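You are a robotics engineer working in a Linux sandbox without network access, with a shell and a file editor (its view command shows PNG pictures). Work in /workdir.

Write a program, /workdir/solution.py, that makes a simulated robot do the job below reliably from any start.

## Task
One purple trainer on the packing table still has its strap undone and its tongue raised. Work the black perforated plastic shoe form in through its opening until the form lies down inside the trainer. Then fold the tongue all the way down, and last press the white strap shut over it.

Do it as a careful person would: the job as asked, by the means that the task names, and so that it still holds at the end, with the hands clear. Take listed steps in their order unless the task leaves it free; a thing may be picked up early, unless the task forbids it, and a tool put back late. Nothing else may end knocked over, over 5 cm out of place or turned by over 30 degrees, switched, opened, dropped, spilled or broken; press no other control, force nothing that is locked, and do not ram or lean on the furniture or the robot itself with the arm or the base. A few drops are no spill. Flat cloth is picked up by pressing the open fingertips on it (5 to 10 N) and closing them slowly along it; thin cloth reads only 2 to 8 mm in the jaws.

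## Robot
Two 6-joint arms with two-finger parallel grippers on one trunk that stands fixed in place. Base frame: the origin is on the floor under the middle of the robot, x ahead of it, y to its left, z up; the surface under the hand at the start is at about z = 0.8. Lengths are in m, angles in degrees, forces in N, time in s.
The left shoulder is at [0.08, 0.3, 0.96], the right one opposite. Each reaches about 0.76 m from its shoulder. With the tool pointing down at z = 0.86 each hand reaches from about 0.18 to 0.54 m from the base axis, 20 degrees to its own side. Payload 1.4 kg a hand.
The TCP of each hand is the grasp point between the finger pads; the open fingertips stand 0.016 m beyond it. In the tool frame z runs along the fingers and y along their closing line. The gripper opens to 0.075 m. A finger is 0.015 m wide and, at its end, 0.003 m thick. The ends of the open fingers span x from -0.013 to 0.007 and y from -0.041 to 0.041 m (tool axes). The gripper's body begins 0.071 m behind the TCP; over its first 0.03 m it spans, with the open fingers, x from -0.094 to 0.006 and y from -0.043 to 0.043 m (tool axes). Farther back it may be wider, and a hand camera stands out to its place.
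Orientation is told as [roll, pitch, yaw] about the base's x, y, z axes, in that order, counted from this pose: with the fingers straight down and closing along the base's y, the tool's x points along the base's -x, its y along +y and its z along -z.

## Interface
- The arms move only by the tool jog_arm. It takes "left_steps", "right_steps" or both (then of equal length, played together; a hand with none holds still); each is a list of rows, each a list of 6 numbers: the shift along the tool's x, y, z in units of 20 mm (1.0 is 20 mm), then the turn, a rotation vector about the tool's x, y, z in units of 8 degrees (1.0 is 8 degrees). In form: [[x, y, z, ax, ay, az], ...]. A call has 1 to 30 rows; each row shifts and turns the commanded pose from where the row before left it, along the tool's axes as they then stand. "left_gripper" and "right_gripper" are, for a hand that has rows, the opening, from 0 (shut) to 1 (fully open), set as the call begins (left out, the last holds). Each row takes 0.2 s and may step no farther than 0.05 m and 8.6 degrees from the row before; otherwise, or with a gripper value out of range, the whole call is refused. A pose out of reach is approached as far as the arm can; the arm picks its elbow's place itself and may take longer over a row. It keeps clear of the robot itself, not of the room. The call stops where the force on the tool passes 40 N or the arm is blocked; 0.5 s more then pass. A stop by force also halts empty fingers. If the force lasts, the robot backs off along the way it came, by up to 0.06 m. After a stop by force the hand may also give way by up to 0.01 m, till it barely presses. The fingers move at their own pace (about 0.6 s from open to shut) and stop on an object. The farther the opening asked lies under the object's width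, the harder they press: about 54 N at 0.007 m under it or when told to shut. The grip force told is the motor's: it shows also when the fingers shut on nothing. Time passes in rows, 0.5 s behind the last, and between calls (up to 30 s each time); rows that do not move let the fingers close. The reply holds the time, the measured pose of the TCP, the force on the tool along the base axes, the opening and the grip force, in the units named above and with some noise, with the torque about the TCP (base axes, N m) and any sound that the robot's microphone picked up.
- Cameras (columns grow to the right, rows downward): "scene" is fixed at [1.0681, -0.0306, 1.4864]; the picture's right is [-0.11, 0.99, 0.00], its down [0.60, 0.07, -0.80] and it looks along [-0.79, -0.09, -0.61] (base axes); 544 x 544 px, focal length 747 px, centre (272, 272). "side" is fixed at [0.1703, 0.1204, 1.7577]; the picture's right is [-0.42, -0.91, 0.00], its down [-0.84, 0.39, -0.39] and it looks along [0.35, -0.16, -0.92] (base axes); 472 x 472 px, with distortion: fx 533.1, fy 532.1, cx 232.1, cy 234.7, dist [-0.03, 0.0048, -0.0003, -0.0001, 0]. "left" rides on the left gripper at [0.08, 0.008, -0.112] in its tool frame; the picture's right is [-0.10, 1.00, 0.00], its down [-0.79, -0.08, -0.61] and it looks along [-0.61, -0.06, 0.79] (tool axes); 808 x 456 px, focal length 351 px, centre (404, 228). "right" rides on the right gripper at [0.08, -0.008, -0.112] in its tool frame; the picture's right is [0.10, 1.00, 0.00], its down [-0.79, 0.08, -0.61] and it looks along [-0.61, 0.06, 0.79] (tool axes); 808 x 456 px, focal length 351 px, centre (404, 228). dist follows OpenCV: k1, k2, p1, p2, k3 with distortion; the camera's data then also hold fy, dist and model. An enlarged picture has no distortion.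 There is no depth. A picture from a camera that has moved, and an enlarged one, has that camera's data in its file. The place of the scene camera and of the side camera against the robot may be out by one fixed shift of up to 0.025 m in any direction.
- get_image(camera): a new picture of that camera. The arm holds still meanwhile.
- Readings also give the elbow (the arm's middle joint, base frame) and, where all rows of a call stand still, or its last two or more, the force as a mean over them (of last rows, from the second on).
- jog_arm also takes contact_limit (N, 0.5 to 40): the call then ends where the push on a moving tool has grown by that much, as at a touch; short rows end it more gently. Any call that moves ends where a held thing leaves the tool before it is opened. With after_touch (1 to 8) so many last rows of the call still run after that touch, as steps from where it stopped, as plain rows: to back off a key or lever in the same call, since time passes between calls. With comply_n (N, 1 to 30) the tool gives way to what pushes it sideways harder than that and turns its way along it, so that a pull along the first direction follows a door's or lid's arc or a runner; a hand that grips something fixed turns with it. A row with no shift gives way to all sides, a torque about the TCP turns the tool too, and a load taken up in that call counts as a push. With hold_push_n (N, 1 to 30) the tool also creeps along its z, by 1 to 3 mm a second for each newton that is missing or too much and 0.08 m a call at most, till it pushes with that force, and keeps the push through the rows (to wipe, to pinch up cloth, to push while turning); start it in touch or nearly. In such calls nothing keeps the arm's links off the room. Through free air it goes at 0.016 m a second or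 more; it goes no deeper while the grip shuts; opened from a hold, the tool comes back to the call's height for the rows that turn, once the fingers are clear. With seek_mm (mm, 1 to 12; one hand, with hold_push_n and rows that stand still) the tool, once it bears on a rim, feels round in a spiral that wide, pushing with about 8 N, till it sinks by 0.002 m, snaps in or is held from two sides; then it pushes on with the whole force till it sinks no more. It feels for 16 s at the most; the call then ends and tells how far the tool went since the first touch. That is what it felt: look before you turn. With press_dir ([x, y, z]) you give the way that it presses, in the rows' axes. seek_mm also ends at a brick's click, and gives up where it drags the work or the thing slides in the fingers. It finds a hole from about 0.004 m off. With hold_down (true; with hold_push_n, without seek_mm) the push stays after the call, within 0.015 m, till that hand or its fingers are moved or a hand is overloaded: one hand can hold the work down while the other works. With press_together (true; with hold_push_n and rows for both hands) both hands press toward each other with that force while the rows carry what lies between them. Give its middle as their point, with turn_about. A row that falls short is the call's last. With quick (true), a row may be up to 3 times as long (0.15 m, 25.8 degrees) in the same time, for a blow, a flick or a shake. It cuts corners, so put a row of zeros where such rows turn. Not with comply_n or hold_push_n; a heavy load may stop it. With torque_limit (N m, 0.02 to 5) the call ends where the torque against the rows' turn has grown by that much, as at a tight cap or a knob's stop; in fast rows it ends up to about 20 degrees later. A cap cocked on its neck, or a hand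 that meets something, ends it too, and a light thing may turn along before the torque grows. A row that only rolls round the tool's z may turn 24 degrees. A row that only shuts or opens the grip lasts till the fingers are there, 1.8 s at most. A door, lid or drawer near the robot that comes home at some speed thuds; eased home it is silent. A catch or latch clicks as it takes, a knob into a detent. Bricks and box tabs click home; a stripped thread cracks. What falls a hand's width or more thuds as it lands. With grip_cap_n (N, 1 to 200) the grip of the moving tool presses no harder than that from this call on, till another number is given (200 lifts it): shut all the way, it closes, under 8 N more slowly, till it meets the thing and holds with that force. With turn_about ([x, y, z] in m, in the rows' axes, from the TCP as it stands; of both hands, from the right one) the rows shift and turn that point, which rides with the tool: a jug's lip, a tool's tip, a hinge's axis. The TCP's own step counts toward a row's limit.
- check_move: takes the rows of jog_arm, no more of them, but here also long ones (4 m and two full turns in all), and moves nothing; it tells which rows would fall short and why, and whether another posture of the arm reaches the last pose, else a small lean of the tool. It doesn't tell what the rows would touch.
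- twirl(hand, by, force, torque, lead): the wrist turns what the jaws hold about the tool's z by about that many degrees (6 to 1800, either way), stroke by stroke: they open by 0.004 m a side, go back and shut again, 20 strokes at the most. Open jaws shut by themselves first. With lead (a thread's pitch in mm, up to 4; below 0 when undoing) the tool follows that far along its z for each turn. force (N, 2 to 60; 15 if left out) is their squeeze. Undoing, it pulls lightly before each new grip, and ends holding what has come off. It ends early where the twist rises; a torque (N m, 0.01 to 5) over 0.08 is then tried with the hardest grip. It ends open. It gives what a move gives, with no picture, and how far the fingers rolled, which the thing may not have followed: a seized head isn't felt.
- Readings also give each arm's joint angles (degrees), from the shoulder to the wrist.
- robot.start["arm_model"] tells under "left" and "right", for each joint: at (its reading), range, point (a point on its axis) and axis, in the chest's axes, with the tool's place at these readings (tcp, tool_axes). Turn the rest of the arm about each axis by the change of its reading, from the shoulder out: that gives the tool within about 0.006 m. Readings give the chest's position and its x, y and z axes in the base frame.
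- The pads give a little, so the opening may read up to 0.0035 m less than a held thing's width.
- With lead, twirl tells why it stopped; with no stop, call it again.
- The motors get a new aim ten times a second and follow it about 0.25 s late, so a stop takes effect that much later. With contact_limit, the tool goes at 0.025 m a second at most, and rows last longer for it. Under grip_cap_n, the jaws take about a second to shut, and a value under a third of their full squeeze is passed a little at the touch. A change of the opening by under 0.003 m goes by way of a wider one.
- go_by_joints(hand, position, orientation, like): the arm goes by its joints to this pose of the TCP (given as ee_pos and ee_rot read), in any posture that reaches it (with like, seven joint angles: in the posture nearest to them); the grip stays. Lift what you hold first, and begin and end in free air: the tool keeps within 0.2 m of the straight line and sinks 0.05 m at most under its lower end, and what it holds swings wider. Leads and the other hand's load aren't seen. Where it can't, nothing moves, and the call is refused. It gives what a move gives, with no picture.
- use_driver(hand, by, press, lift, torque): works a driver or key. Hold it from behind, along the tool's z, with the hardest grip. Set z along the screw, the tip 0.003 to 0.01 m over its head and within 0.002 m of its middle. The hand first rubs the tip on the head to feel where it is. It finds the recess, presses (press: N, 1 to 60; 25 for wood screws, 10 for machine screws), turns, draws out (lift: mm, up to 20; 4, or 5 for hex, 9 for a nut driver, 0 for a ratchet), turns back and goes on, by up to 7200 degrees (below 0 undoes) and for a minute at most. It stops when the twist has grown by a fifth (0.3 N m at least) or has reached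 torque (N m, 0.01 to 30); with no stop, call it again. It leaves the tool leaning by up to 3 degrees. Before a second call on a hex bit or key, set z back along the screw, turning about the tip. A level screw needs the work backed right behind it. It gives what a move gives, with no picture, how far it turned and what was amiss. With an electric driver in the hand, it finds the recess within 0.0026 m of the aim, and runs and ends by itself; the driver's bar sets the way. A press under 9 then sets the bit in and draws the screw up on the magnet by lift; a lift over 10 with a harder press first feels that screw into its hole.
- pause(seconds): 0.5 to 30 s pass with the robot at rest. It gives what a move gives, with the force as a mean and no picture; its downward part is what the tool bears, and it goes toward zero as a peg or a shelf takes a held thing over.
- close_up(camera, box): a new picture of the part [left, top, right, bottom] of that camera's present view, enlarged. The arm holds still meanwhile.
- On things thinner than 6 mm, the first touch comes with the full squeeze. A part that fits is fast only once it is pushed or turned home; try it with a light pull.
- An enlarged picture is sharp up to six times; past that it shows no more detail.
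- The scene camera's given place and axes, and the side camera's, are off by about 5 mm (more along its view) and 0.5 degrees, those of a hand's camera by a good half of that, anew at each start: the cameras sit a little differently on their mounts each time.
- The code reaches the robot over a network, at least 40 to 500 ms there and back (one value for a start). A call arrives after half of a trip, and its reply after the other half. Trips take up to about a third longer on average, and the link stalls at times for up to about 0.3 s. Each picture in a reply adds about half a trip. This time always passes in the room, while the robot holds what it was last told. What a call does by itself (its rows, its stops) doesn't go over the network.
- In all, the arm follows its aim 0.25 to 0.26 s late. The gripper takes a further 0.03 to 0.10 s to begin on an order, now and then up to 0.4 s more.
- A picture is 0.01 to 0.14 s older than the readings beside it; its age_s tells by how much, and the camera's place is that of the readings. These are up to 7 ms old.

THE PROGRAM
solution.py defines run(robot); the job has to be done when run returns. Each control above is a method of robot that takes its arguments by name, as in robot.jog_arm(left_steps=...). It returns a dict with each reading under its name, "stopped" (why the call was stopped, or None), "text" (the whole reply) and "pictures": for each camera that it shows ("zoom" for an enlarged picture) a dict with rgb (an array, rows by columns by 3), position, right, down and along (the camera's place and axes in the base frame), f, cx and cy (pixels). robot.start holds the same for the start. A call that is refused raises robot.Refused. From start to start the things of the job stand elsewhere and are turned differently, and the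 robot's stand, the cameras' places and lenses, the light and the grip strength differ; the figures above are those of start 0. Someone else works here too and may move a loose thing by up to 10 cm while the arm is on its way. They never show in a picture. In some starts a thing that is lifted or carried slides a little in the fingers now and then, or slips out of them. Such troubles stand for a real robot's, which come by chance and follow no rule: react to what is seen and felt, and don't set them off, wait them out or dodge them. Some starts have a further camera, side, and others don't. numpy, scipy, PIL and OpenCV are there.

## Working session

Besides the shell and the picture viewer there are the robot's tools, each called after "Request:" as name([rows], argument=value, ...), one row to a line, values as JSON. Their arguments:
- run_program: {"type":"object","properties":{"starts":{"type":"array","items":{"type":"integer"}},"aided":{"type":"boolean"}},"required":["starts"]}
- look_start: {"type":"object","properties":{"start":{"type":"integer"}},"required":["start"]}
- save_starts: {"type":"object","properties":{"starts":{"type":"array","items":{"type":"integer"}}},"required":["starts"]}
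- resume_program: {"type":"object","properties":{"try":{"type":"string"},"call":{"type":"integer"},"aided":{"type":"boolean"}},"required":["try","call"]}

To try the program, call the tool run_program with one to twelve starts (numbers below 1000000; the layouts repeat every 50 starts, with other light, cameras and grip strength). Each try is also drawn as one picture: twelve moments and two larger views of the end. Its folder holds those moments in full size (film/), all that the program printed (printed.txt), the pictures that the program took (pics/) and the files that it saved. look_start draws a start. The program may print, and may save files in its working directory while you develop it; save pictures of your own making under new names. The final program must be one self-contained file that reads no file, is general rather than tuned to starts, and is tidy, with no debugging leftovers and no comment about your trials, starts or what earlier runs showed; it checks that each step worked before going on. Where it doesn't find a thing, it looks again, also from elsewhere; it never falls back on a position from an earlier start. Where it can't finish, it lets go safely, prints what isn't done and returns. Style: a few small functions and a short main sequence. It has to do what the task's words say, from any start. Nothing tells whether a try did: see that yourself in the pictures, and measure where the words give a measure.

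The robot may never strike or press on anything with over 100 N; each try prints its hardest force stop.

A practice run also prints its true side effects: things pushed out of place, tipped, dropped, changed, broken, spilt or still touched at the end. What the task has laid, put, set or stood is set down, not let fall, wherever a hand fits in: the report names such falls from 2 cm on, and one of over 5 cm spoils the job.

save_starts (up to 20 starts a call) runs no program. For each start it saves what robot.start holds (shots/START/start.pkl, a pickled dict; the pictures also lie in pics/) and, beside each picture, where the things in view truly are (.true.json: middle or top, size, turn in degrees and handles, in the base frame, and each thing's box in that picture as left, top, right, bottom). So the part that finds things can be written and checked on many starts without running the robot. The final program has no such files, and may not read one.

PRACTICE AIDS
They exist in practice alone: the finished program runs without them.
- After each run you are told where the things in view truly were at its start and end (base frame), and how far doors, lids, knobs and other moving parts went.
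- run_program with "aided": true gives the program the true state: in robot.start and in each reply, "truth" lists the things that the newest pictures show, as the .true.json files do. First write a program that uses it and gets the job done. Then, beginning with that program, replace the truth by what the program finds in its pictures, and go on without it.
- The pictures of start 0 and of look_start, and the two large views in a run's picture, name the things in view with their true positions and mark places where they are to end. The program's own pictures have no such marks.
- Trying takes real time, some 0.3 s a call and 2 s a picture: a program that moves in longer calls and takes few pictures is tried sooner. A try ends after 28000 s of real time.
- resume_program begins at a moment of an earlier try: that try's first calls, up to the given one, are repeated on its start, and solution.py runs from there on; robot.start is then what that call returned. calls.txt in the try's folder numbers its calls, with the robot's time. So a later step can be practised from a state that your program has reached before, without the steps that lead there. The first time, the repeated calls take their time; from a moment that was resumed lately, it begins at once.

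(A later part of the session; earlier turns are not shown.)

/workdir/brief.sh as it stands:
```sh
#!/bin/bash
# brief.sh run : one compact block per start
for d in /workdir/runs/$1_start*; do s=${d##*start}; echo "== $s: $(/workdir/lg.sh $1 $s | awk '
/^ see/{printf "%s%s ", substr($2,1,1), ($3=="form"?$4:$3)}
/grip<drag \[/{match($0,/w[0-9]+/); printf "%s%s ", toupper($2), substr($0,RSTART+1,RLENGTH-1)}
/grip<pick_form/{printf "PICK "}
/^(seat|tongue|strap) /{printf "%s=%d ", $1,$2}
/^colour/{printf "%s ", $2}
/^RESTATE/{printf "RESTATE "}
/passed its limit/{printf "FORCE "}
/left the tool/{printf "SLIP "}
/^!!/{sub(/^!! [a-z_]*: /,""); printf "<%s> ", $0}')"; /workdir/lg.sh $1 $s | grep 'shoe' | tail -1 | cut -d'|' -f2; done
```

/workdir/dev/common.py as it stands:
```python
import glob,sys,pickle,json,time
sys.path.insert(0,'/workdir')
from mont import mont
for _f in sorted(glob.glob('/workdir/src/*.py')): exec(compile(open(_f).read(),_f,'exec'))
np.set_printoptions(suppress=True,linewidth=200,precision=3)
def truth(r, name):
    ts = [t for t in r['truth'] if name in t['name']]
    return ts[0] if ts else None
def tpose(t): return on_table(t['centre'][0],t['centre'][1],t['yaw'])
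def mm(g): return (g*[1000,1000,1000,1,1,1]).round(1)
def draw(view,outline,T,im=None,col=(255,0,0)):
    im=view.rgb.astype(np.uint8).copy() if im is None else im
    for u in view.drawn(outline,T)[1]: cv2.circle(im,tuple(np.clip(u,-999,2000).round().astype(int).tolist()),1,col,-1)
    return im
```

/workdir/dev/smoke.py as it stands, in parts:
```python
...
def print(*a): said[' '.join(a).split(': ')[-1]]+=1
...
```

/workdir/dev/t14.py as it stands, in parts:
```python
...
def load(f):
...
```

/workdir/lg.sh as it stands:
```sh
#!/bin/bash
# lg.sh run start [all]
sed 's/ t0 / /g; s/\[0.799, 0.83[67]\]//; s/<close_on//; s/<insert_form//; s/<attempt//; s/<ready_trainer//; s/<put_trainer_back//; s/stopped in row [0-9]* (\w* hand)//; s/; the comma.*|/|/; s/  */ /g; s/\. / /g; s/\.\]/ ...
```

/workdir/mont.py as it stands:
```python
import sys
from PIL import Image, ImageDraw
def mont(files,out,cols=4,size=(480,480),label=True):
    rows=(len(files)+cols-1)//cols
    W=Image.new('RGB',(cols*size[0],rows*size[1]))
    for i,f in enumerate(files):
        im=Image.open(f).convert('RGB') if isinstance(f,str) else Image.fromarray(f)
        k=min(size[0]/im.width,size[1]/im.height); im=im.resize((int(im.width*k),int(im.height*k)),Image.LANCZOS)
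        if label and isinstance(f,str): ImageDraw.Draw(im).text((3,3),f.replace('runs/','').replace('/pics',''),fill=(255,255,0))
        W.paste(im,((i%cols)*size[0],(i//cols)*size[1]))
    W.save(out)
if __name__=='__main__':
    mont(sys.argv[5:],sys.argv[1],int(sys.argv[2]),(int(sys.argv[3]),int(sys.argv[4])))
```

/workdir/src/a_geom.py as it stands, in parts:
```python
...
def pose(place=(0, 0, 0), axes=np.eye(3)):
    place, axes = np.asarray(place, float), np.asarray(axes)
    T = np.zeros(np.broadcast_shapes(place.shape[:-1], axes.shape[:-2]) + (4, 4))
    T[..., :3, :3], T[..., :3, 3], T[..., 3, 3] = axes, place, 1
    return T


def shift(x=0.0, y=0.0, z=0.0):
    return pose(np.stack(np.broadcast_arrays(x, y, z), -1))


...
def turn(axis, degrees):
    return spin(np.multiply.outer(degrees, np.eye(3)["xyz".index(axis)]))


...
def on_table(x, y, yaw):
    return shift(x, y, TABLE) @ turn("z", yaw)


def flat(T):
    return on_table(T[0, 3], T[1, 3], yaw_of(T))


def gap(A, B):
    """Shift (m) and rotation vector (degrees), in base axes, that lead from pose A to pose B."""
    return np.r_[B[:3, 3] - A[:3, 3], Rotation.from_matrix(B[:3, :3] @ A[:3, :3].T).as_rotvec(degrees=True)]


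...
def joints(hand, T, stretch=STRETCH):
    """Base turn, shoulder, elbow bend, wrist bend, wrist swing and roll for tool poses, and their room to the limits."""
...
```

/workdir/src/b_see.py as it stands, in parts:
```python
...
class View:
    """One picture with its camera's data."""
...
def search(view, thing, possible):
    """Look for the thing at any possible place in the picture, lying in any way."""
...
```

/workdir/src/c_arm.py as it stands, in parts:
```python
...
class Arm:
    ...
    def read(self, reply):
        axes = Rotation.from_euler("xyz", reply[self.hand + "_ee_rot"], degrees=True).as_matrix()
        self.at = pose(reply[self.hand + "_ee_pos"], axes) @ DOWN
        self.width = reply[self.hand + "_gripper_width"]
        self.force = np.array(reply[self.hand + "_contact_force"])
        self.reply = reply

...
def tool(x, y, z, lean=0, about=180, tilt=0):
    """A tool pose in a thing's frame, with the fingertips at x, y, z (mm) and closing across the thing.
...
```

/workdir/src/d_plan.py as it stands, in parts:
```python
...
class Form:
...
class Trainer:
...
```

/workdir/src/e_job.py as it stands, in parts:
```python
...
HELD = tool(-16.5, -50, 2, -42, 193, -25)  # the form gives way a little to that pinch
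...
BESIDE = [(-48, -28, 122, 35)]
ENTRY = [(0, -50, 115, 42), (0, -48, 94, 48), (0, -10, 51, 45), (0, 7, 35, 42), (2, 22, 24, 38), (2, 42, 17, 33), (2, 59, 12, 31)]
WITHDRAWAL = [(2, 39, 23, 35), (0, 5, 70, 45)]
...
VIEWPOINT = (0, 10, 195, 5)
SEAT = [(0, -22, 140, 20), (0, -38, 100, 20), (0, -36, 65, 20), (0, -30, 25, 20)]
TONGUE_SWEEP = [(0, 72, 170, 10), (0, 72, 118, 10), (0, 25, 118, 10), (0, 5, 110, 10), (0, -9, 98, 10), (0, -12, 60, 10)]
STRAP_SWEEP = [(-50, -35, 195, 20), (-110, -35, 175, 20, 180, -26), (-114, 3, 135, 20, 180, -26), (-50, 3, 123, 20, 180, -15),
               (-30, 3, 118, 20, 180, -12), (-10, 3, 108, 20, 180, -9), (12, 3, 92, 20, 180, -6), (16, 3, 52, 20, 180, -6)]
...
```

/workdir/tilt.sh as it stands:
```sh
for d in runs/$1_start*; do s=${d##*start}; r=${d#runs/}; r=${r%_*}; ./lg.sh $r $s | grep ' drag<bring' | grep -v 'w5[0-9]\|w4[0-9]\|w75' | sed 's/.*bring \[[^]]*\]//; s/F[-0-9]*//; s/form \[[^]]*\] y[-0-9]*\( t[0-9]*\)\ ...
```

```bash
cd /workdir && cat > dev/t17.py <<'EOF'
exec(open('dev/common.py').read())
from multiprocessing import Pool
def job(d):
    S=pickle.load(open(d+'/start.pkl','rb')); o=d[6:]+':'
    for c in ('side','scene'):
        if c not in S['pictures']: continue
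        tr=json.load(open(glob.glob(f'{d}/**/*{c}.true.json',recursive=True)[0])); tr={'truth':tr if isinstance(tr,list) else tr.get('things')}
        v=View(S['pictures'][c]); t=Trainer(); f=Form()
        for th,n,p in ((t,'right trainer',t.may_be_at),(f,'form',t.leaves_free)):
            s,T=search(v,th,p); th.pose=flat(T); u=truth(tr,n)
            g=mm(gap(tpose(u),T)) if u else np.full(6,999)
            if s<.8 or norm(g[:2])>32 or norm(g[3:])>8: o+=' %s %s %.2f %d %d;'%(c,n[:4],s,norm(g[:2]),norm(g[3:]))
    return o
with Pool(2) as p: print(' '.join(p.map(job,sorted(glob.glob('shots/*')))))
EOF
time python3 dev/t17.py
```

```text
0: scene form 0.78 8 0; 1: scene form 0.79 27 1; 10: scene form 0.88 34 0; 11: 12: 13: 14: 15: 16: 17: 18: 19: 2: side form 0.96 12 179; scene righ 0.88 33 0; 3: scene righ 0.64 11 1; 4: 5: side form 1.00 3 179; scene righ 0.71 4 0; 6: scene righ 0.25 54 15; 7: scene righ 0.53 20 0; 8: 9:
real	0m37.967s
user	1m8.704s
sys	0m0.745s
```

Request:
run_program(starts=[160,100,102,108,111,116], aided=true)

```text
start 160: the program ran to its end; ended at 343 s after 164 calls; force stops 0; side effects: none; picture: runs/061_start160/film.png
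truly, at the start (base frame, m): small shoe form middle [0.514, 0.036, 0.818], turned 97.0 degrees; small purple right trainer middle [0.543, -0.149, 0.852], turned -11.0 degrees; shoe tongue middle [0.551, -0.117, 0.903], turned to 75.0 degrees (shut 0.0, open 75.0); hook-and-loop strap middle [0.485, -0.135, 0.882], turned to 88.0 degrees (shut 0.0, open 88.0); inner side of the collar middle [0.51, -0.177, 0.871], turned to -0.0 degrees (shut 0.0, open 28.0); strap end middle [0.466, -0.13, 0.936], turned to 70.4 degrees (shut 0.0, open 70.0); outer side of the collar middle [0.565, -0.187, 0.871], turned to -0.0 degrees (shut 0.0, open 28.0); check card middle [0.73, 0.19, 0.8], turned -88.0 degrees; outer side of the collar middle [0.765, -0.379, 0.871], turned to -0.0 degrees (shut 0.0, open 28.0); inner side of the collar middle [0.77, -0.435, 0.871], turned to -0.0 degrees (shut 0.0, open 28.0); crepe rubber block middle [0.71, 0.06, 0.81], turned -78.0 degrees; strap end middle [0.802, -0.373, 0.869], turned to -0.0 degrees (shut 0.0, open 70.0); shoe tongue middle [0.797, -0.405, 0.879], turned to -0.0 degrees (shut 0.0, open 75.0); small purple left trainer middle [0.801, -0.405, 0.852], turned -86.0 degrees; hook-and-loop strap middle [0.805, -0.422, 0.883], turned to -0.0 degrees (shut 0.0, open 88.0); top drawer middle [0.662, 0.58, 0.661], slid to 0.0 (shut 0.0, open 0.415)
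truly, at the end (base frame, m): small shoe form middle [0.544, -0.153, 0.84], turned -10.0 degrees; small purple right trainer middle [0.542, -0.152, 0.852], turned -10.0 degrees; shoe tongue middle [0.542, -0.156, 0.879], turned to -0.0 degrees (shut 0.0, open 75.0); hook-and-loop strap middle [0.525, -0.146, 0.883], turned to -0.0 degrees (shut 0.0, open 88.0); inner side of the collar middle [0.509, -0.18, 0.871], turned to -0.0 degrees (shut 0.0, open 28.0)
truly, parts that move: shoe tongue turns from 0 (shut) to 75 (open) degrees: 75 at the start, 75 to 75 on the way, 75 at the end; hook-and-loop strap turns from 0 (shut) to 88 (open) degrees: 88 at the start, 88 to 88 on the way, 88 at the end; inner side of the collar turns from 0 (shut) to 28 (open) degrees: -0 at the start, -0 to -0 on the way, -0 at the end; strap end turns from 0 (shut) to 70 (open) degrees: 70.4 at the start, 70.4 to 70.4 on the way, 70.4 at the end; outer side of the collar turns from 0 (shut) to 28 (open) degrees: -0 at the start, -0 to -0 on the way, -0 at the end; outer side of the collar turns from 0 (shut) to 28 (open) degrees: -0 at the start, -0 to -0 on the way, -0 at the end; inner side of the collar turns from 0 (shut) to 28 (open) degrees: -0 at the start, -0 to -0 on the way, -0 at the end; strap end turns from 0 (shut) to 70 (open) degrees: -0 at the start, -0 to -0 on the way, -0 at the end

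start 100: the program ran to its end; ended at 347 s after 144 calls; force stops 0; side effects: none; picture: runs/061_start100/film.png
truly, at the start (base frame, m): small shoe form middle [0.459, 0.069, 0.818], turned 46.0 degrees; small purple right trainer middle [0.567, -0.144, 0.852], turned 160.0 degrees; shoe tongue middle [0.555, -0.175, 0.903], turned to 75.0 degrees (shut 0.0, open 75.0); hook-and-loop strap middle [0.622, -0.168, 0.882], turned to 88.0 degrees (shut 0.0, open 88.0); outer side of the collar middle [0.552, -0.103, 0.871], turned to -0.0 degrees (shut 0.0, open 28.0); inner side of the collar middle [0.605, -0.122, 0.871], turned to -0.0 degrees (shut 0.0, open 28.0); strap end middle [0.641, -0.175, 0.936], turned to 70.4 degrees (shut 0.0, open 70.0); check card middle [0.73, 0.19, 0.8], turned -88.0 degrees; outer side of the collar middle [0.765, -0.379, 0.871], turned to -0.0 degrees (shut 0.0, open 28.0); inner side of the collar middle [0.77, -0.435, 0.871], turned to -0.0 degrees (shut 0.0, open 28.0); crepe rubber block middle [0.71, 0.06, 0.81], turned -78.0 degrees; strap end middle [0.802, -0.373, 0.869], turned to -0.0 degrees (shut 0.0, open 70.0); shoe tongue middle [0.797, -0.405, 0.879], turned to -0.0 degrees (shut 0.0, open 75.0); small purple left trainer middle [0.801, -0.405, 0.852], turned -86.0 degrees; hook-and-loop strap middle [0.805, -0.422, 0.883], turned to -0.0 degrees (shut 0.0, open 88.0); top drawer middle [0.662, 0.58, 0.661], slid to 0.0 (shut 0.0, open 0.415)
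truly, at the end (base frame, m): small shoe form middle [0.557, -0.166, 0.84], turned 156.0 degrees; small purple right trainer middle [0.561, -0.157, 0.852], turned 160.0 degrees; shoe tongue middle [0.562, -0.153, 0.879], turned to -0.0 degrees (shut 0.0, open 75.0); hook-and-loop strap middle [0.576, -0.166, 0.883], turned to -0.0 degrees (shut 0.0, open 88.0); strap end middle [0.53, -0.149, 0.869], turned to -0.0 degrees (shut 0.0, open 70.0)
truly, parts that move: shoe tongue turns from 0 (shut) to 75 (open) degrees: 75 at the start, 75 to 75 on the way, 75 at the end; hook-and-loop strap turns from 0 (shut) to 88 (open) degrees: 88 at the start, 88 to 88 on the way, 88 at the end; outer side of the collar turns from 0 (shut) to 28 (open) degrees: -0 at the start, -0 to -0 on the way, -0 at the end; inner side of the collar turns from 0 (shut) to 28 (open) degrees: -0 at the start, -0 to -0 on the way, -0 at the end; strap end turns from 0 (shut) to 70 (open) degrees: 70.4 at the start, 70.4 to 70.4 on the way, 70.4 at the end; outer side of the collar turns from 0 (shut) to 28 (open) degrees: -0 at the start, -0 to -0 on the way, -0 at the end; inner side of the collar turns from 0 (shut) to 28 (open) degrees: -0 at the start, -0 to -0 on the way, -0 at the end; strap end turns from 0 (shut) to 70 (open) degrees: -0 at the start, -0 to -0 on the way, -0 at the end
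insert_form: the shoe form is not where it was

start 102: the program ran to its end; ended at 311 s after 150 calls; force stops 0; side effects: none; picture: runs/061_start102/film.png
truly, at the start (base frame, m): small shoe form middle [0.509, 0.006, 0.818], turned 39.0 degrees; small purple right trainer middle [0.563, -0.23, 0.852], turned -50.0 degrees; shoe tongue middle [0.589, -0.209, 0.903], turned to 75.0 degrees (shut 0.0, open 75.0); hook-and-loop strap middle [0.527, -0.182, 0.882], turned to 88.0 degrees (shut 0.0, open 88.0); inner side of the collar middle [0.52, -0.23, 0.871], turned to -0.0 degrees (shut 0.0, open 28.0); outer side of the collar middle [0.556, -0.273, 0.871], turned to -0.0 degrees (shut 0.0, open 28.0); strap end middle [0.514, -0.167, 0.936], turned to 70.4 degrees (shut 0.0, open 70.0); check card middle [0.73, 0.19, 0.8], turned -88.0 degrees; outer side of the collar middle [0.765, -0.379, 0.871], turned to -0.0 degrees (shut 0.0, open 28.0); inner side of the collar middle [0.77, -0.435, 0.871], turned to -0.0 degrees (shut 0.0, open 28.0); crepe rubber block middle [0.71, 0.06, 0.81], turned -78.0 degrees; strap end middle [0.802, -0.373, 0.869], turned to -0.0 degrees (shut 0.0, open 70.0); shoe tongue middle [0.797, -0.405, 0.879], turned to -0.0 degrees (shut 0.0, open 75.0); small purple left trainer middle [0.801, -0.405, 0.852], turned -86.0 degrees; hook-and-loop strap middle [0.805, -0.422, 0.883], turned to -0.0 degrees (shut 0.0, open 88.0); top drawer middle [0.662, 0.58, 0.661], slid to 0.0 (shut 0.0, open 0.415)
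truly, at the end (base frame, m): small shoe form middle [0.548, -0.236, 0.84], turned -49.0 degrees; small purple right trainer middle [0.542, -0.24, 0.852], turned -51.0 degrees; shoe tongue middle [0.539, -0.243, 0.879], turned to 0.0 degrees (shut 0.0, open 75.0); hook-and-loop strap middle [0.534, -0.225, 0.883], turned to -0.0 degrees (shut 0.0, open 88.0); inner side of the collar middle [0.499, -0.239, 0.871], turned to -0.0 degrees (shut 0.0, open 28.0); outer side of the collar middle [0.534, -0.283, 0.871], turned to -0.0 degrees (shut 0.0, open 28.0); strap end middle [0.565, -0.263, 0.869], turned to -0.0 degrees (shut 0.0, open 70.0)
truly, parts that move: shoe tongue turns from 0 (shut) to 75 (open) degrees: 75 at the start, 75 to 75 on the way, 75 at the end; hook-and-loop strap turns from 0 (shut) to 88 (open) degrees: 88 at the start, 88 to 88 on the way, 88 at the end; inner side of the collar turns from 0 (shut) to 28 (open) degrees: -0 at the start, -0 to -0 on the way, -0 at the end; outer side of the collar turns from 0 (shut) to 28 (open) degrees: -0 at the start, -0 to -0 on the way, -0 at the end; strap end turns from 0 (shut) to 70 (open) degrees: 70.4 at the start, 70.4 to 70.4 on the way, 70.4 at the end; outer side of the collar turns from 0 (shut) to 28 (open) degrees: -0 at the start, -0 to -0 on the way, -0 at the end; inner side of the collar turns from 0 (shut) to 28 (open) degrees: -0 at the start, -0 to -0 on the way, -0 at the end; strap end turns from 0 (shut) to 70 (open) degrees: -0 at the start, -0 to -0 on the way, -0 at the end
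insert_form: the shoe form is not where it was

start 108: the program ran to its end; ended at 357 s after 150 calls; force stops 0; side effects: none; picture: runs/061_start108/film.png
truly, at the start (base frame, m): small shoe form middle [0.555, -0.015, 0.818], turned 7.0 degrees; small purple right trainer middle [0.511, -0.279, 0.852], turned 10.0 degrees; shoe tongue middle [0.506, -0.246, 0.903], turned to 75.0 degrees (shut 0.0, open 75.0); hook-and-loop strap middle [0.452, -0.287, 0.882], turned to 88.0 degrees (shut 0.0, open 88.0); strap end middle [0.432, -0.29, 0.936], turned to 70.4 degrees (shut 0.0, open 70.0); inner side of the collar middle [0.49, -0.317, 0.871], turned to -0.0 degrees (shut 0.0, open 28.0); outer side of the collar middle [0.545, -0.307, 0.871], turned to -0.0 degrees (shut 0.0, open 28.0); check card middle [0.68, 0.14, 0.8], turned -88.0 degrees; top drawer middle [0.612, 0.53, 0.661], slid to 0.0 (shut 0.0, open 0.415); crepe rubber block middle [0.66, 0.01, 0.81], turned -78.0 degrees; outer side of the collar middle [0.715, -0.429, 0.871], turned to -0.0 degrees (shut 0.0, open 28.0); rubber stamp middle [0.82, 0.19, 0.838], turned -85.0 degrees
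truly, at the end (base frame, m): small shoe form middle [0.513, -0.26, 0.839], turned 10.0 degrees; small purple right trainer middle [0.514, -0.272, 0.852], turned 9.0 degrees; shoe tongue middle [0.515, -0.276, 0.879], turned to -0.0 degrees (shut 0.0, open 75.0); hook-and-loop strap middle [0.497, -0.272, 0.883], turned to -0.0 degrees (shut 0.0, open 88.0); inner side of the collar middle [0.492, -0.309, 0.871], turned to -0.0 degrees (shut 0.0, open 28.0); outer side of the collar middle [0.548, -0.3, 0.871], turned to -0.0 degrees (shut 0.0, open 28.0); strap end middle [0.545, -0.264, 0.869], turned to -0.0 degrees (shut 0.0, open 70.0)
truly, parts that move: shoe tongue turns from 0 (shut) to 75 (open) degrees: 75 at the start, -0 to 75 on the way, -0 at the end; hook-and-loop strap turns from 0 (shut) to 88 (open) degrees: 88 at the start, -0 to 88 on the way, -0 at the end; strap end turns from 0 (shut) to 70 (open) degrees: 70.4 at the start, -0 to 70.4 on the way, -0 at the end; inner side of the collar turns from 0 (shut) to 28 (open) degrees: -0 at the start, -0 to -0 on the way, -0 at the end; outer side of the collar turns from 0 (shut) to 28 (open) degrees: -0 at the start, -0 to -0 on the way, -0 at the end; top drawer slides from 0 (shut) to 415 (open) mm: 0 at the start, 0 to 0 on the way, 0 at the end; outer side of the collar turns from 0 (shut) to 28 (open) degrees: -0 at the start, -0 to -0 on the way, -0 at the end; outer side of the collar turns from 0 (shut) to 28 (open) degrees: -0 at the start, -0 to -0 on the way, -0 at the end
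insert_form: the shoe form is not where it was

start 111: the program ran to its end; ended at 282 s after 137 calls; force stops 0; side effects: none; picture: runs/061_start111/film.png
truly, at the start (base frame, m): small shoe form middle [0.529, 0.102, 0.818], turned 89.0 degrees; small purple right trainer middle [0.565, -0.19, 0.852], turned -90.0 degrees; shoe tongue middle [0.598, -0.191, 0.903], turned to 75.0 degrees (shut 0.0, open 75.0); hook-and-loop strap middle [0.568, -0.131, 0.882], turned to 88.0 degrees (shut 0.0, open 88.0); outer side of the collar middle [0.531, -0.219, 0.871], turned to -0.0 degrees (shut 0.0, open 28.0); inner side of the collar middle [0.531, -0.162, 0.871], turned to -0.0 degrees (shut 0.0, open 28.0); strap end middle [0.569, -0.11, 0.936], turned to 70.4 degrees (shut 0.0, open 70.0); check card middle [0.78, 0.19, 0.8], turned -88.0 degrees; outer side of the collar middle [0.815, -0.379, 0.871], turned to -0.0 degrees (shut 0.0, open 28.0); inner side of the collar middle [0.82, -0.435, 0.871], turned to -0.0 degrees (shut 0.0, open 28.0); crepe rubber block middle [0.76, 0.06, 0.81], turned -78.0 degrees
truly, at the end (base frame, m): small shoe form middle [0.576, -0.206, 0.839], turned -92.0 degrees; small purple right trainer middle [0.563, -0.206, 0.852], turned -94.0 degrees; shoe tongue middle [0.558, -0.206, 0.879], turned to -0.0 degrees (shut 0.0, open 75.0); hook-and-loop strap middle [0.566, -0.189, 0.883], turned to -0.0 degrees (shut 0.0, open 88.0); outer side of the collar middle [0.527, -0.232, 0.871], turned to -0.0 degrees (shut 0.0, open 28.0); strap end middle [0.563, -0.238, 0.869], turned to -0.0 degrees (shut 0.0, open 70.0); inner side of the collar middle [0.531, -0.176, 0.871], turned to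 -0.0 degrees (shut 0.0, open 28.0)
truly, parts that move: shoe tongue turns from 0 (shut) to 75 (open) degrees: 75 at the start, -0 to 75 on the way, -0 at the end; hook-and-loop strap turns from 0 (shut) to 88 (open) degrees: 88 at the start, -0 to 88 on the way, -0 at the end; outer side of the collar turns from 0 (shut) to 28 (open) degrees: -0 at the start, -0 to -0 on the way, -0 at the end; inner side of the collar turns from 0 (shut) to 28 (open) degrees: -0 at the start, -0 to -0 on the way, -0 at the end; strap end turns from 0 (shut) to 70 (open) degrees: 70.4 at the start, -0 to 70.4 on the way, -0 at the end; outer side of the collar turns from 0 (shut) to 28 (open) degrees: -0 at the start, -0 to -0 on the way, -0 at the end; inner side of the collar turns from 0 (shut) to 28 (open) degrees: -0 at the start, -0 to -0 on the way, -0 at the end; outer side of the collar turns from 0 (shut) to 28 (open) degrees: -0 at the start, -0 to -0 on the way, -0 at the end

start 116: the program ran to its end; ended at 543 s after 274 calls; force stops 0; side effects: none; picture: runs/061_start116/film.png
truly, at the start (base frame, m): small shoe form middle [0.476, 0.079, 0.818], turned 116.0 degrees; small purple right trainer middle [0.502, -0.205, 0.852], turned 57.0 degrees; shoe tongue middle [0.475, -0.186, 0.903], turned to 75.0 degrees (shut 0.0, open 75.0); hook-and-loop strap middle [0.467, -0.253, 0.882], turned to 88.0 degrees (shut 0.0, open 88.0); strap end middle [0.456, -0.27, 0.936], turned to 70.4 degrees (shut 0.0, open 70.0); inner side of the collar middle [0.516, -0.246, 0.871], turned to -0.0 degrees (shut 0.0, open 28.0); outer side of the collar middle [0.546, -0.199, 0.871], turned to -0.0 degrees (shut 0.0, open 28.0); check card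 middle [0.73, 0.19, 0.8], turned -88.0 degrees; crepe rubber block middle [0.71, 0.06, 0.81], turned -78.0 degrees; top drawer middle [0.662, 0.58, 0.661], slid to 0.0 (shut 0.0, open 0.415)
truly, at the end (base frame, m): small shoe form middle [0.5, -0.215, 0.839], turned 74.0 degrees; small purple right trainer middle [0.513, -0.221, 0.852], turned 62.0 degrees; shoe tongue middle [0.484, -0.205, 0.903], turned to 75.0 degrees (shut 0.0, open 75.0); hook-and-loop strap middle [0.482, -0.272, 0.882], turned to 88.0 degrees (shut 0.0, open 88.0); strap end middle [0.473, -0.29, 0.936], turned to 70.4 degrees (shut 0.0, open 70.0); inner side of the collar middle [0.53, -0.261, 0.871], turned to -0.0 degrees (shut 0.0, open 28.0); outer side of the collar middle [0.556, -0.212, 0.871], turned to -0.0 degrees (shut 0.0, open 28.0)
truly, parts that move: shoe tongue turns from 0 (shut) to 75 (open) degrees: 75 at the start, 75 to 75 on the way, 75 at the end; hook-and-loop strap turns from 0 (shut) to 88 (open) degrees: 88 at the start, 88 to 88 on the way, 88 at the end; strap end turns from 0 (shut) to 70 (open) degrees: 70.4 at the start, 70.4 to 70.4 on the way, 70.4 at the end; inner side of the collar turns from 0 (shut) to 28 (open) degrees: -0 at the start, -0 to -0 on the way, -0 at the end; outer side of the collar turns from 0 (shut) to 28 (open) degrees: -0 at the start, -0 to -0 on the way, -0 at the end; top drawer slides from 0 (shut) to 415 (open) mm: 0 at the start, 0 to 0 on the way, 0 at the end; shoe tongue turns from 0 (shut) to 75 (open) degrees: 75 at the start, 75 to 75 on the way, 75 at the end; hook-and-loop strap turns from 0 (shut) to 88 (open) degrees: 88 at the start, 88 to 88 on the way, 88 at the end
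insert_form: the shoe form is not where it was
insert_form: the trainer is not at the work place
insert_form: the trainer is not at the work place
insert_form: the trainer is not at the work place
insert_form: the trainer is not at the work place
insert_form: the trainer is not at the work place
insert_form: the trainer is not at the work place
insert_form: the trainer is not at the work place
insert_form: the trainer is not at the work place
insert_form: the trainer is not at the work place
Not done: insert_form, fold_tongue, press_strap
```

```bash
cd /workdir && ./brief.sh 061; bash tilt.sh 061
```

```text
== 100: t.94 t.72 Z.71 t.82 R7 f1.00 f1.00 f.14 <the form is not where it was> f1.00 f1.00 f1.00 L51 f.96 f.74 L53 t.91 purple f.93 f.88 t.78 t.77 f.90 t.90 black SLIP seat=52 t.92 black tongue=83 t.81 purple t.79 purple strap=87 t.78 white t.81 t.70 R69 t.87 
 shoe [.561 -.157] 160 form [1 10 40] y-4 t2 [.819 .86] tg -0 st -0.0
== 102: t.89 t.77 t.74 R9 f1.00 f1.00 f.00 <the form is not where it was> f1.00 f1.00 f.94 L51 f1.00 f.83 L52 t.88 purple f.97 f.87 t.80 t.80 f.88 t.94 black seat=62 t.92 black tongue=91 t.78 purple t.80 purple strap=99 t.77 white t.72 Z.72 t.48 R7 t.50 t.84 
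 shoe [.542 -.24] -51 form [1 7 40] y2 t2 [.819 .86] tg 0 st -0.0
== 108: t.86 t.90 t.89 R6 f1.00 f1.00 f.08 <the form is not where it was> f1.00 f1.00 f.76 R51 f.95 f.74 L52 t.94 purple f.91 f.92 t.76 t.74 f.88 t.94 black SLIP seat=56 t.89 black tongue=85 t.78 purple t.81 purple strap=85 t.80 white t.82 t.75 R70 t.55 t.84 
 shoe [.514 -.272] 9 form [1 12 39] y1 t2 [.819 .86] tg -0 st -0.0
== 111: t1.00 t.76 t.63 R8 f1.00 f1.00 f.97 L50 f.98 f.82 L50 SLIP t.93 purple f.98 f.76 t.77 t.76 f.90 t.94 black SLIP seat=55 t.92 black tongue=86 t.79 purple t.79 purple strap=89 t.78 white t.78 t.59 R8 t.88 
 shoe [.563 -.206] -94 form [-1 13 39] y2 t2 [.819 .86] tg -0 st -0.0
== 116: t.89 t.91 t.84 R7 f1.00 f1.00 f.10 <the form is not where it was> f1.00 f1.00 f.67 R52 f.90 f.84 L53 t.92 purple f.98 f.96 t.81 t.76 f.90 t.63 Z.86 <the trainer is not at the work place> t.72 Z.82 t.71 R8 t.66 Z.86 <the trainer is not at the work place> t.76 t.74 R7 t.51 Z.89 <the trainer is not at the work place> t.75 Z.81 t.72 R7 t.92 <the trainer is not at the work place> t.74 Z.81 t.74 R8 t.85 <the trainer is not at the work place> t.79 t.79 R7 t.89 <the trainer is not at the work place> t.84 t.76 R7 t.79 <the trainer is not at the work place> t.72 Z.85 t.77 R7 t.65 Z.89 <the trainer is not at the work place> t.77 t.78 R7 t.85 <the trainer is not at the work place> t.87 t.75 R7 t.85 <!! Not done: insert_form fold_tongue press_strap> 
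 shoe [.513 -.221] 62 form [-1 14 39] y12 t2 [.819 .86]
== 160: t.99 t.84 t.65 R8 f1.00 f1.00 f.75 R52 f1.00 f.78 L53 t.94 purple f.94 f.87 t.55 t.79 f.92 t.91 black seat=53 t.92 black tongue=87 t.81 purple t.83 purple strap=94 t.81 white t.82 t.69 R68 t.73 Z.73 t.61 R8 t.55 t.46 t.39 t.61 t.47 t.75 
 shoe [.542 -.152] -10 form [2 -1 40] y0 t3 [.819 .861] tg -0 st -0.0
100: w7 co 11.7; w68 t1 SHUT;	102: w9 ; w7 t10 tg 0.2 st 0.2 ci 0.9;	108: w6 co 10.5; w69 SHUT;
111: w8 t1 ci 0.9; w38 LEFT ; w8 t10 SHUT1 ci 0.7;	116: w7 co 1.1; w8 t5 co 19.2; w7 co 18.1; w7 t1 co 19.3; w8 t3 co 16.8; w7 t3 co 18.3; w7 t3 co 17.7; w7 t4 co 18.2; w7 t2 co 18.9; w7 co 19.8;	160: w8 ci 1.0; w68 t9 SHUT ci 0.5; w8 t5 SHUT1 co 0.5;
```

```bash
cd /workdir && ./lg.sh 061 116 | sed 's/form \[[^]]*\] y[-0-9]*\( t[0-9]*\)\?\( \[[^]]*\]\)\?//' | awk 'NR<=8 || /carry/{print} /not at the work/{c++} c>=1 && c<4{print}' | head -50; ./lg.sh 061 160 | tail -8; python3 mont.py m.png 3 540 400 $(ls runs/061_start160/d*.png | tail -6)
```

```text
 see trainer .89 [9.8 -4.2 -0.2 0 0 -0.8]
plan right w .011 cost 0.3 to [.505 -.33 ] 178.0
20s r travel<hover [0.8 1.2 1.4] w41 F-2 | shoe [.502 -.205] 57  
 see trainer .91 [15.3 1.8 4 -0.6 -4 -0.2]
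 see trainer .84 [11.8 -0.1 5 -0.4 -4 -0.2]
30s r grip<drag [-0.6 2 -0.9] w7 F2 | shoe [.501 -.212] 62  co 11.0
37s r drag<bring [-0.8 1.7 -3.2] w7 F-1 | shoe [.512 -.324] -175  co 1.1
39s r grip<drag<bring [-1.2 0.5 -3.2] w41 F-0 | shoe [.512 -.324] -175  
187s r carry_form<fetch_form [-1 0.1 -2.6] w0 F-4 | shoe [.512 -.324] -175 
191s r lead_form<carry_form [0.1 0.5 -0 ] w0 F-1 | shoe [.512 -.324] -175 
192s r lead_form<carry_form [-1.1 0.9 0.6] w0 F-3 | shoe [.512 -.324] -175 
202s r lead_form<carry_form [2.5 3.7 7.1] w0 F3 | shoe [.519 -.326] -178 
204s r grip<carry_form<fetch_form [6 2.9 9.2] w10 F5 | shoe [.522 -.326] -178  ci 8.6
209s r lead_form<carry_form [0 0.4 -0.7] w10 F-1 | shoe [.522 -.325] -178 
!! insert_form: the trainer is not at the work place
plan right w .011 cost 0.5 to [.505 -.33 ] 178.0
 see trainer .72 [10.6 -2.8 6.8 -0.1 -3.5 0.5]
 see Ztrainer .82 [11.4 -1.5 8 0.3 -4.6 -0.1]
 see trainer .71 [8.7 -3.1 6.4 0.3 -4.7 -0.2]
237s r grip<drag [2.2 0.8 -0.9] w8 F1 | shoe [.537 -.32] -171  co 19.6
239s r drag<bring [14.2 1.6 2.2] w8 F2 | shoe [.528 -.323 .855] -175 t5  co 19.2
241s r grip<drag<bring [10.5 1.4 1.5] w42 F0 | shoe [.529 -.322] -172 
254s r grip<survey<survey [-0.4 0.5 1.9] w75 F-1 | 
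 see trainer .66 [12.7 0.2 7.6 -1.1 -1.5 -0.3]
 see Ztrainer .86 [16.2 -0.1 8.2 -0 -3.9 0.1]
!! insert_form: the trainer is not at the work place
plan right w .011 cost 0.5 to [.505 -.33 ] 178.0
 see trainer .76 [10.7 -1.8 8 0.1 -3.4 0.9]
 see trainer .74 [7.9 -1.2 6.9 0.3 -3.6 0.5]
274s r grip<drag [1 0.7 1.6] w7 F5 | shoe [.538 -.318] -166  co 13.4
276s r drag<bring [10.2 2.7 1.6] w7 F-0 | shoe [.521 -.325] -177  co 18.1
278s r grip<drag<bring [9.3 2.1 1 ] w41 F2 | shoe [.521 -.325] -177 
291s r grip<survey<survey [-0.5 0.4 0.4] w75 F-3 | 
 see trainer .51 [15.6 3 -15.3 -1.7 -2.3 -3.6]
 see Ztrainer .89 [15.3 1.5 6.7 0.4 -3.6 0.4]
!! insert_form: the trainer is not at the work place
plan right w .011 cost 0.5 to [.505 -.33 ] 178.0
 see trainer .75 [10 -0.8 7.8 0.4 -4 0.6]
 see Ztrainer .81 [10.7 -1.1 7.9 0.3 -4.6 0.3]
 see trainer .72 [8.2 -1.9 6.7 0.3 -4.6 0.3]
311s r grip<drag [0.7 1.7 1.2] w7 F3 | shoe [.53 -.322] -172  co 14.6
312s r drag<bring [13.7 2.1 2.4] w7 F1 | shoe [.524 -.325 .853] -176 t1  co 19.3
314s r grip<drag<bring [10.6 2.3 1.3] w41 F1 | shoe [.524 -.324] -176 
328s r grip<survey<survey [-0.5 1.5 0.4] w75 F-2 | 
 see trainer .92 [15.9 1.3 6.8 0.5 -3.5 0.2]
302s r drag<bring [0 -3.9 -0.2] w8 F0 | shoe [.545 -.152 .855] -10 t5 form [1 -1 43] y-1 t5 [.82 .865] tg -0 st 0.1 co 0.5
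305s r grip<drag<bring [1.1 -2.8 0.4] w41 F0 | shoe [.542 -.152] -10 form [2 -1 40] y0 t3 [.819 .861] tg -0 st -0.0
 see trainer .55 [-44.2 -112.3 -0 -0 -0 155.2]
 see trainer .46 [25.2 -99.3 -0 0 0 -157.4]
 see trainer .39 [-2.8 -34.1 -0.1 0 -0 -60.9]
 see trainer .61 [-12.1 0.7 -0.8 -0.1 0 8.7]
 see trainer .47 [-66.3 -101.9 -0.2 -0 0 152.4]
 see trainer .75 [-7.6 -13.8 -0 0 -0 -3.2]
```

View /workdir/m.png

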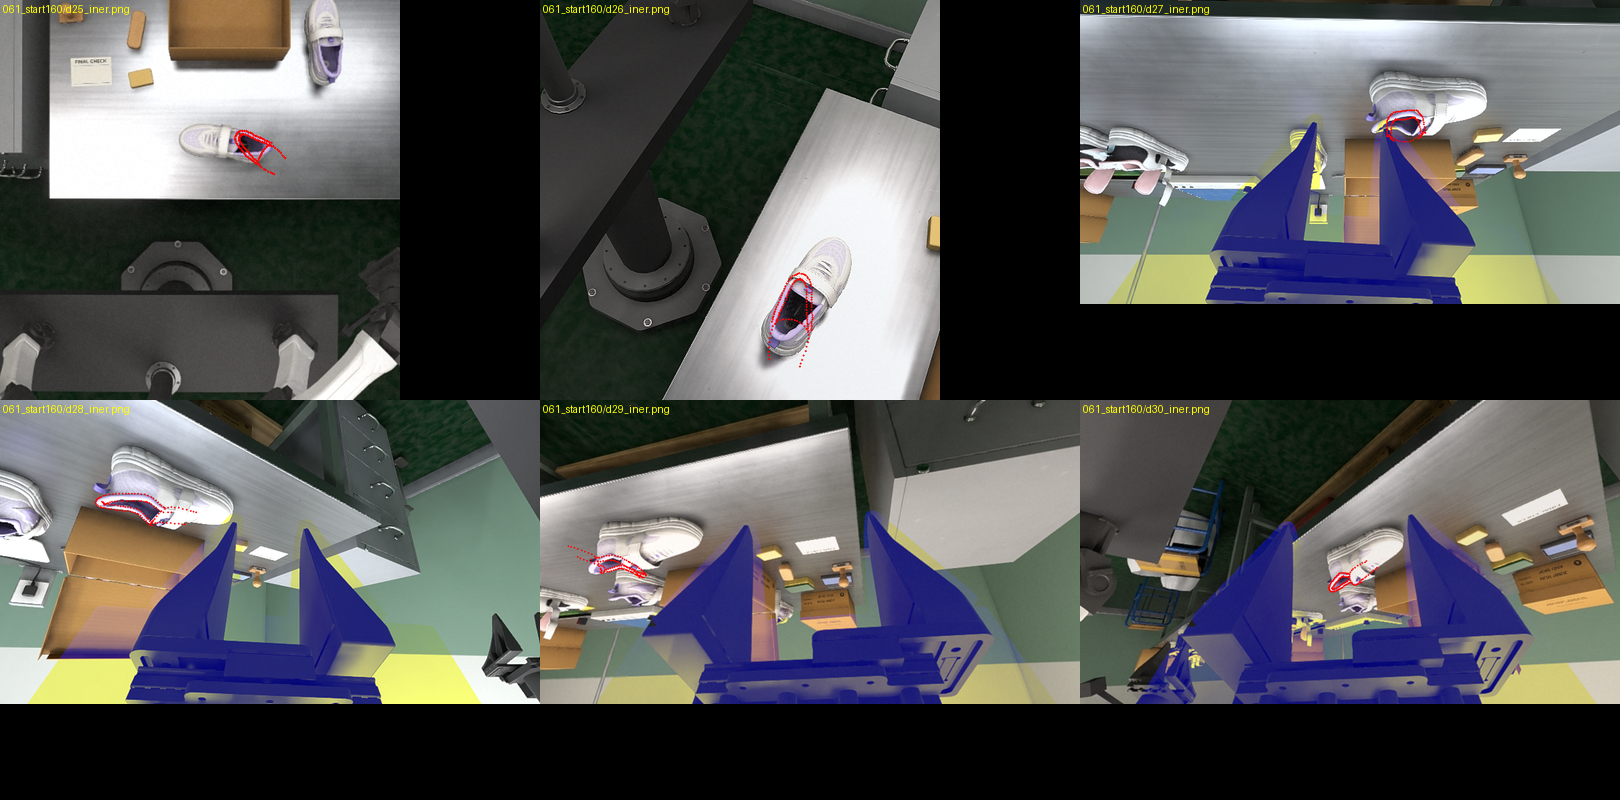

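```bash
cd /workdir && cat > dev/t18.py <<'EOF'
exec(open('dev/common.py').read())
fp=lambda pts: np.array([pose(np.divide(nose, 1000)) @ turn("x", -pitch) @ shift(y=-0.0535) for *nose, pitch in pts])@HELD
sets={'entry':fp(BESIDE+ENTRY+WITHDRAWAL),'view':np.array([tool(*VIEWPOINT)]),'seat':np.array([tool(*p) for p in SEAT]),'tongue':np.array([tool(*p) for p in TONGUE_SWEEP]),'strap':np.array([tool(*p) for p in STRAP_SWEEP])}
for x in (.46,.48,.505,.52,.535,.55):
  for y,yaw in ((-.33,178),(-.33,166),(-.33,190),(-.30,178),(-.36,178)):
    print(x,y,yaw,{k:int(joints('right',on_table(x,y,yaw)@v)[1].min()) for k,v in sets.items()}, joints('right',on_table(x,y,yaw)@sets['strap'])[1].astype(int)) if x in (.46,.505,.535) or (y,yaw)==(-.33,178) else 0
EOF
python3 dev/t18.py; python3 - <<'EOF'
import json,glob
for s in (0,3,4,8,13,18):
    S=json.load(open(glob.glob(f'/workdir/shots/{s}/**/*scene.true.json',recursive=True)[0])); S=S if isinstance(S,list) else S.get('things',S)
    print(s,[(k['name'],k.get('centre',k.get('top')),k.get('size')) for k in S if 'table' in k['name']])
EOF
```

```text
0.46 -0.33 178 {'entry': 32, 'view': -4, 'seat': 8, 'tongue': -1, 'strap': -22} [-22  27  22  21  21  21  21  21]
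0.46 -0.33 166 {'entry': 24, 'view': -3, 'seat': 13, 'tongue': 3, 'strap': -19} [-19  37  33  34  33  32  33  34]
0.46 -0.33 190 {'entry': 30, 'view': -4, 'seat': 3, 'tongue': -6, 'strap': -26} [-26  16  11   9   8   8   7   7]
0.46 -0.3 178 {'entry': 30, 'view': -3, 'seat': 10, 'tongue': 0, 'strap': -21} [-21  31  26  26  26  26  26  26]
0.46 -0.36 178 {'entry': 34, 'view': -5, 'seat': 6, 'tongue': -3, 'strap': -23} [-23  23  18  17  17  16  16  16]
0.48 -0.33 178 {'entry': 30, 'view': -8, 'seat': 5, 'tongue': -5, 'strap': -30} [-30  27  22  22  22  21  21  21]
0.505 -0.33 178 {'entry': 27, 'view': -22, 'seat': 0, 'tongue': -14, 'strap': -51} [-51  18  23  22  22  21  22  22]
0.505 -0.33 166 {'entry': -2, 'view': -21, 'seat': 6, 'tongue': -5, 'strap': -48} [-48  20  34  29  28  28  29  35]
0.505 -0.33 190 {'entry': 29, 'view': -21, 'seat': -5, 'tongue': -23, 'strap': -52} [-52  15  12  10   9   9   8   8]
0.505 -0.3 178 {'entry': 19, 'view': -22, 'seat': 2, 'tongue': -10, 'strap': -49} [-49  20  26  26  24  24  25  26]
0.505 -0.36 178 {'entry': 29, 'view': -23, 'seat': -2, 'tongue': -22, 'strap': -54} [-54  15  19  18  18  18  17  17]
0.52 -0.33 178 {'entry': 17, 'view': -21, 'seat': -3, 'tongue': -21, 'strap': -64} [-64   5  17  20  19  19  21  22]
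0.535 -0.33 178 {'entry': 5, 'view': -34, 'seat': -14, 'tongue': -28, 'strap': -77} [-77  -7   3  16  16  16  18  22]
0.535 -0.33 166 {'entry': -27, 'view': -35, 'seat': -3, 'tongue': -18, 'strap': -73} [-73  -5  13  24  23  23  25  34]
0.535 -0.33 190 {'entry': 28, 'view': -32, 'seat': -20, 'tongue': -41, 'strap': -78} [-78 -10  -6   6   8   9   9   8]
0.535 -0.3 178 {'entry': -3, 'view': -33, 'seat': -9, 'tongue': -23, 'strap': -75} [-75  -5   7  19  19  19  20  26]
0.535 -0.36 178 {'entry': 12, 'view': -36, 'seat': -17, 'tongue': -35, 'strap': -80} [-80 -10  -1  11  13  14  16  18]
0.55 -0.33 178 {'entry': -7, 'view': -46, 'seat': -20, 'tongue': -41, 'strap': -90} [-90 -20  -9   3  10  13  15  22]
0 []
3 []
4 []
8 []
13 []
18 []
```

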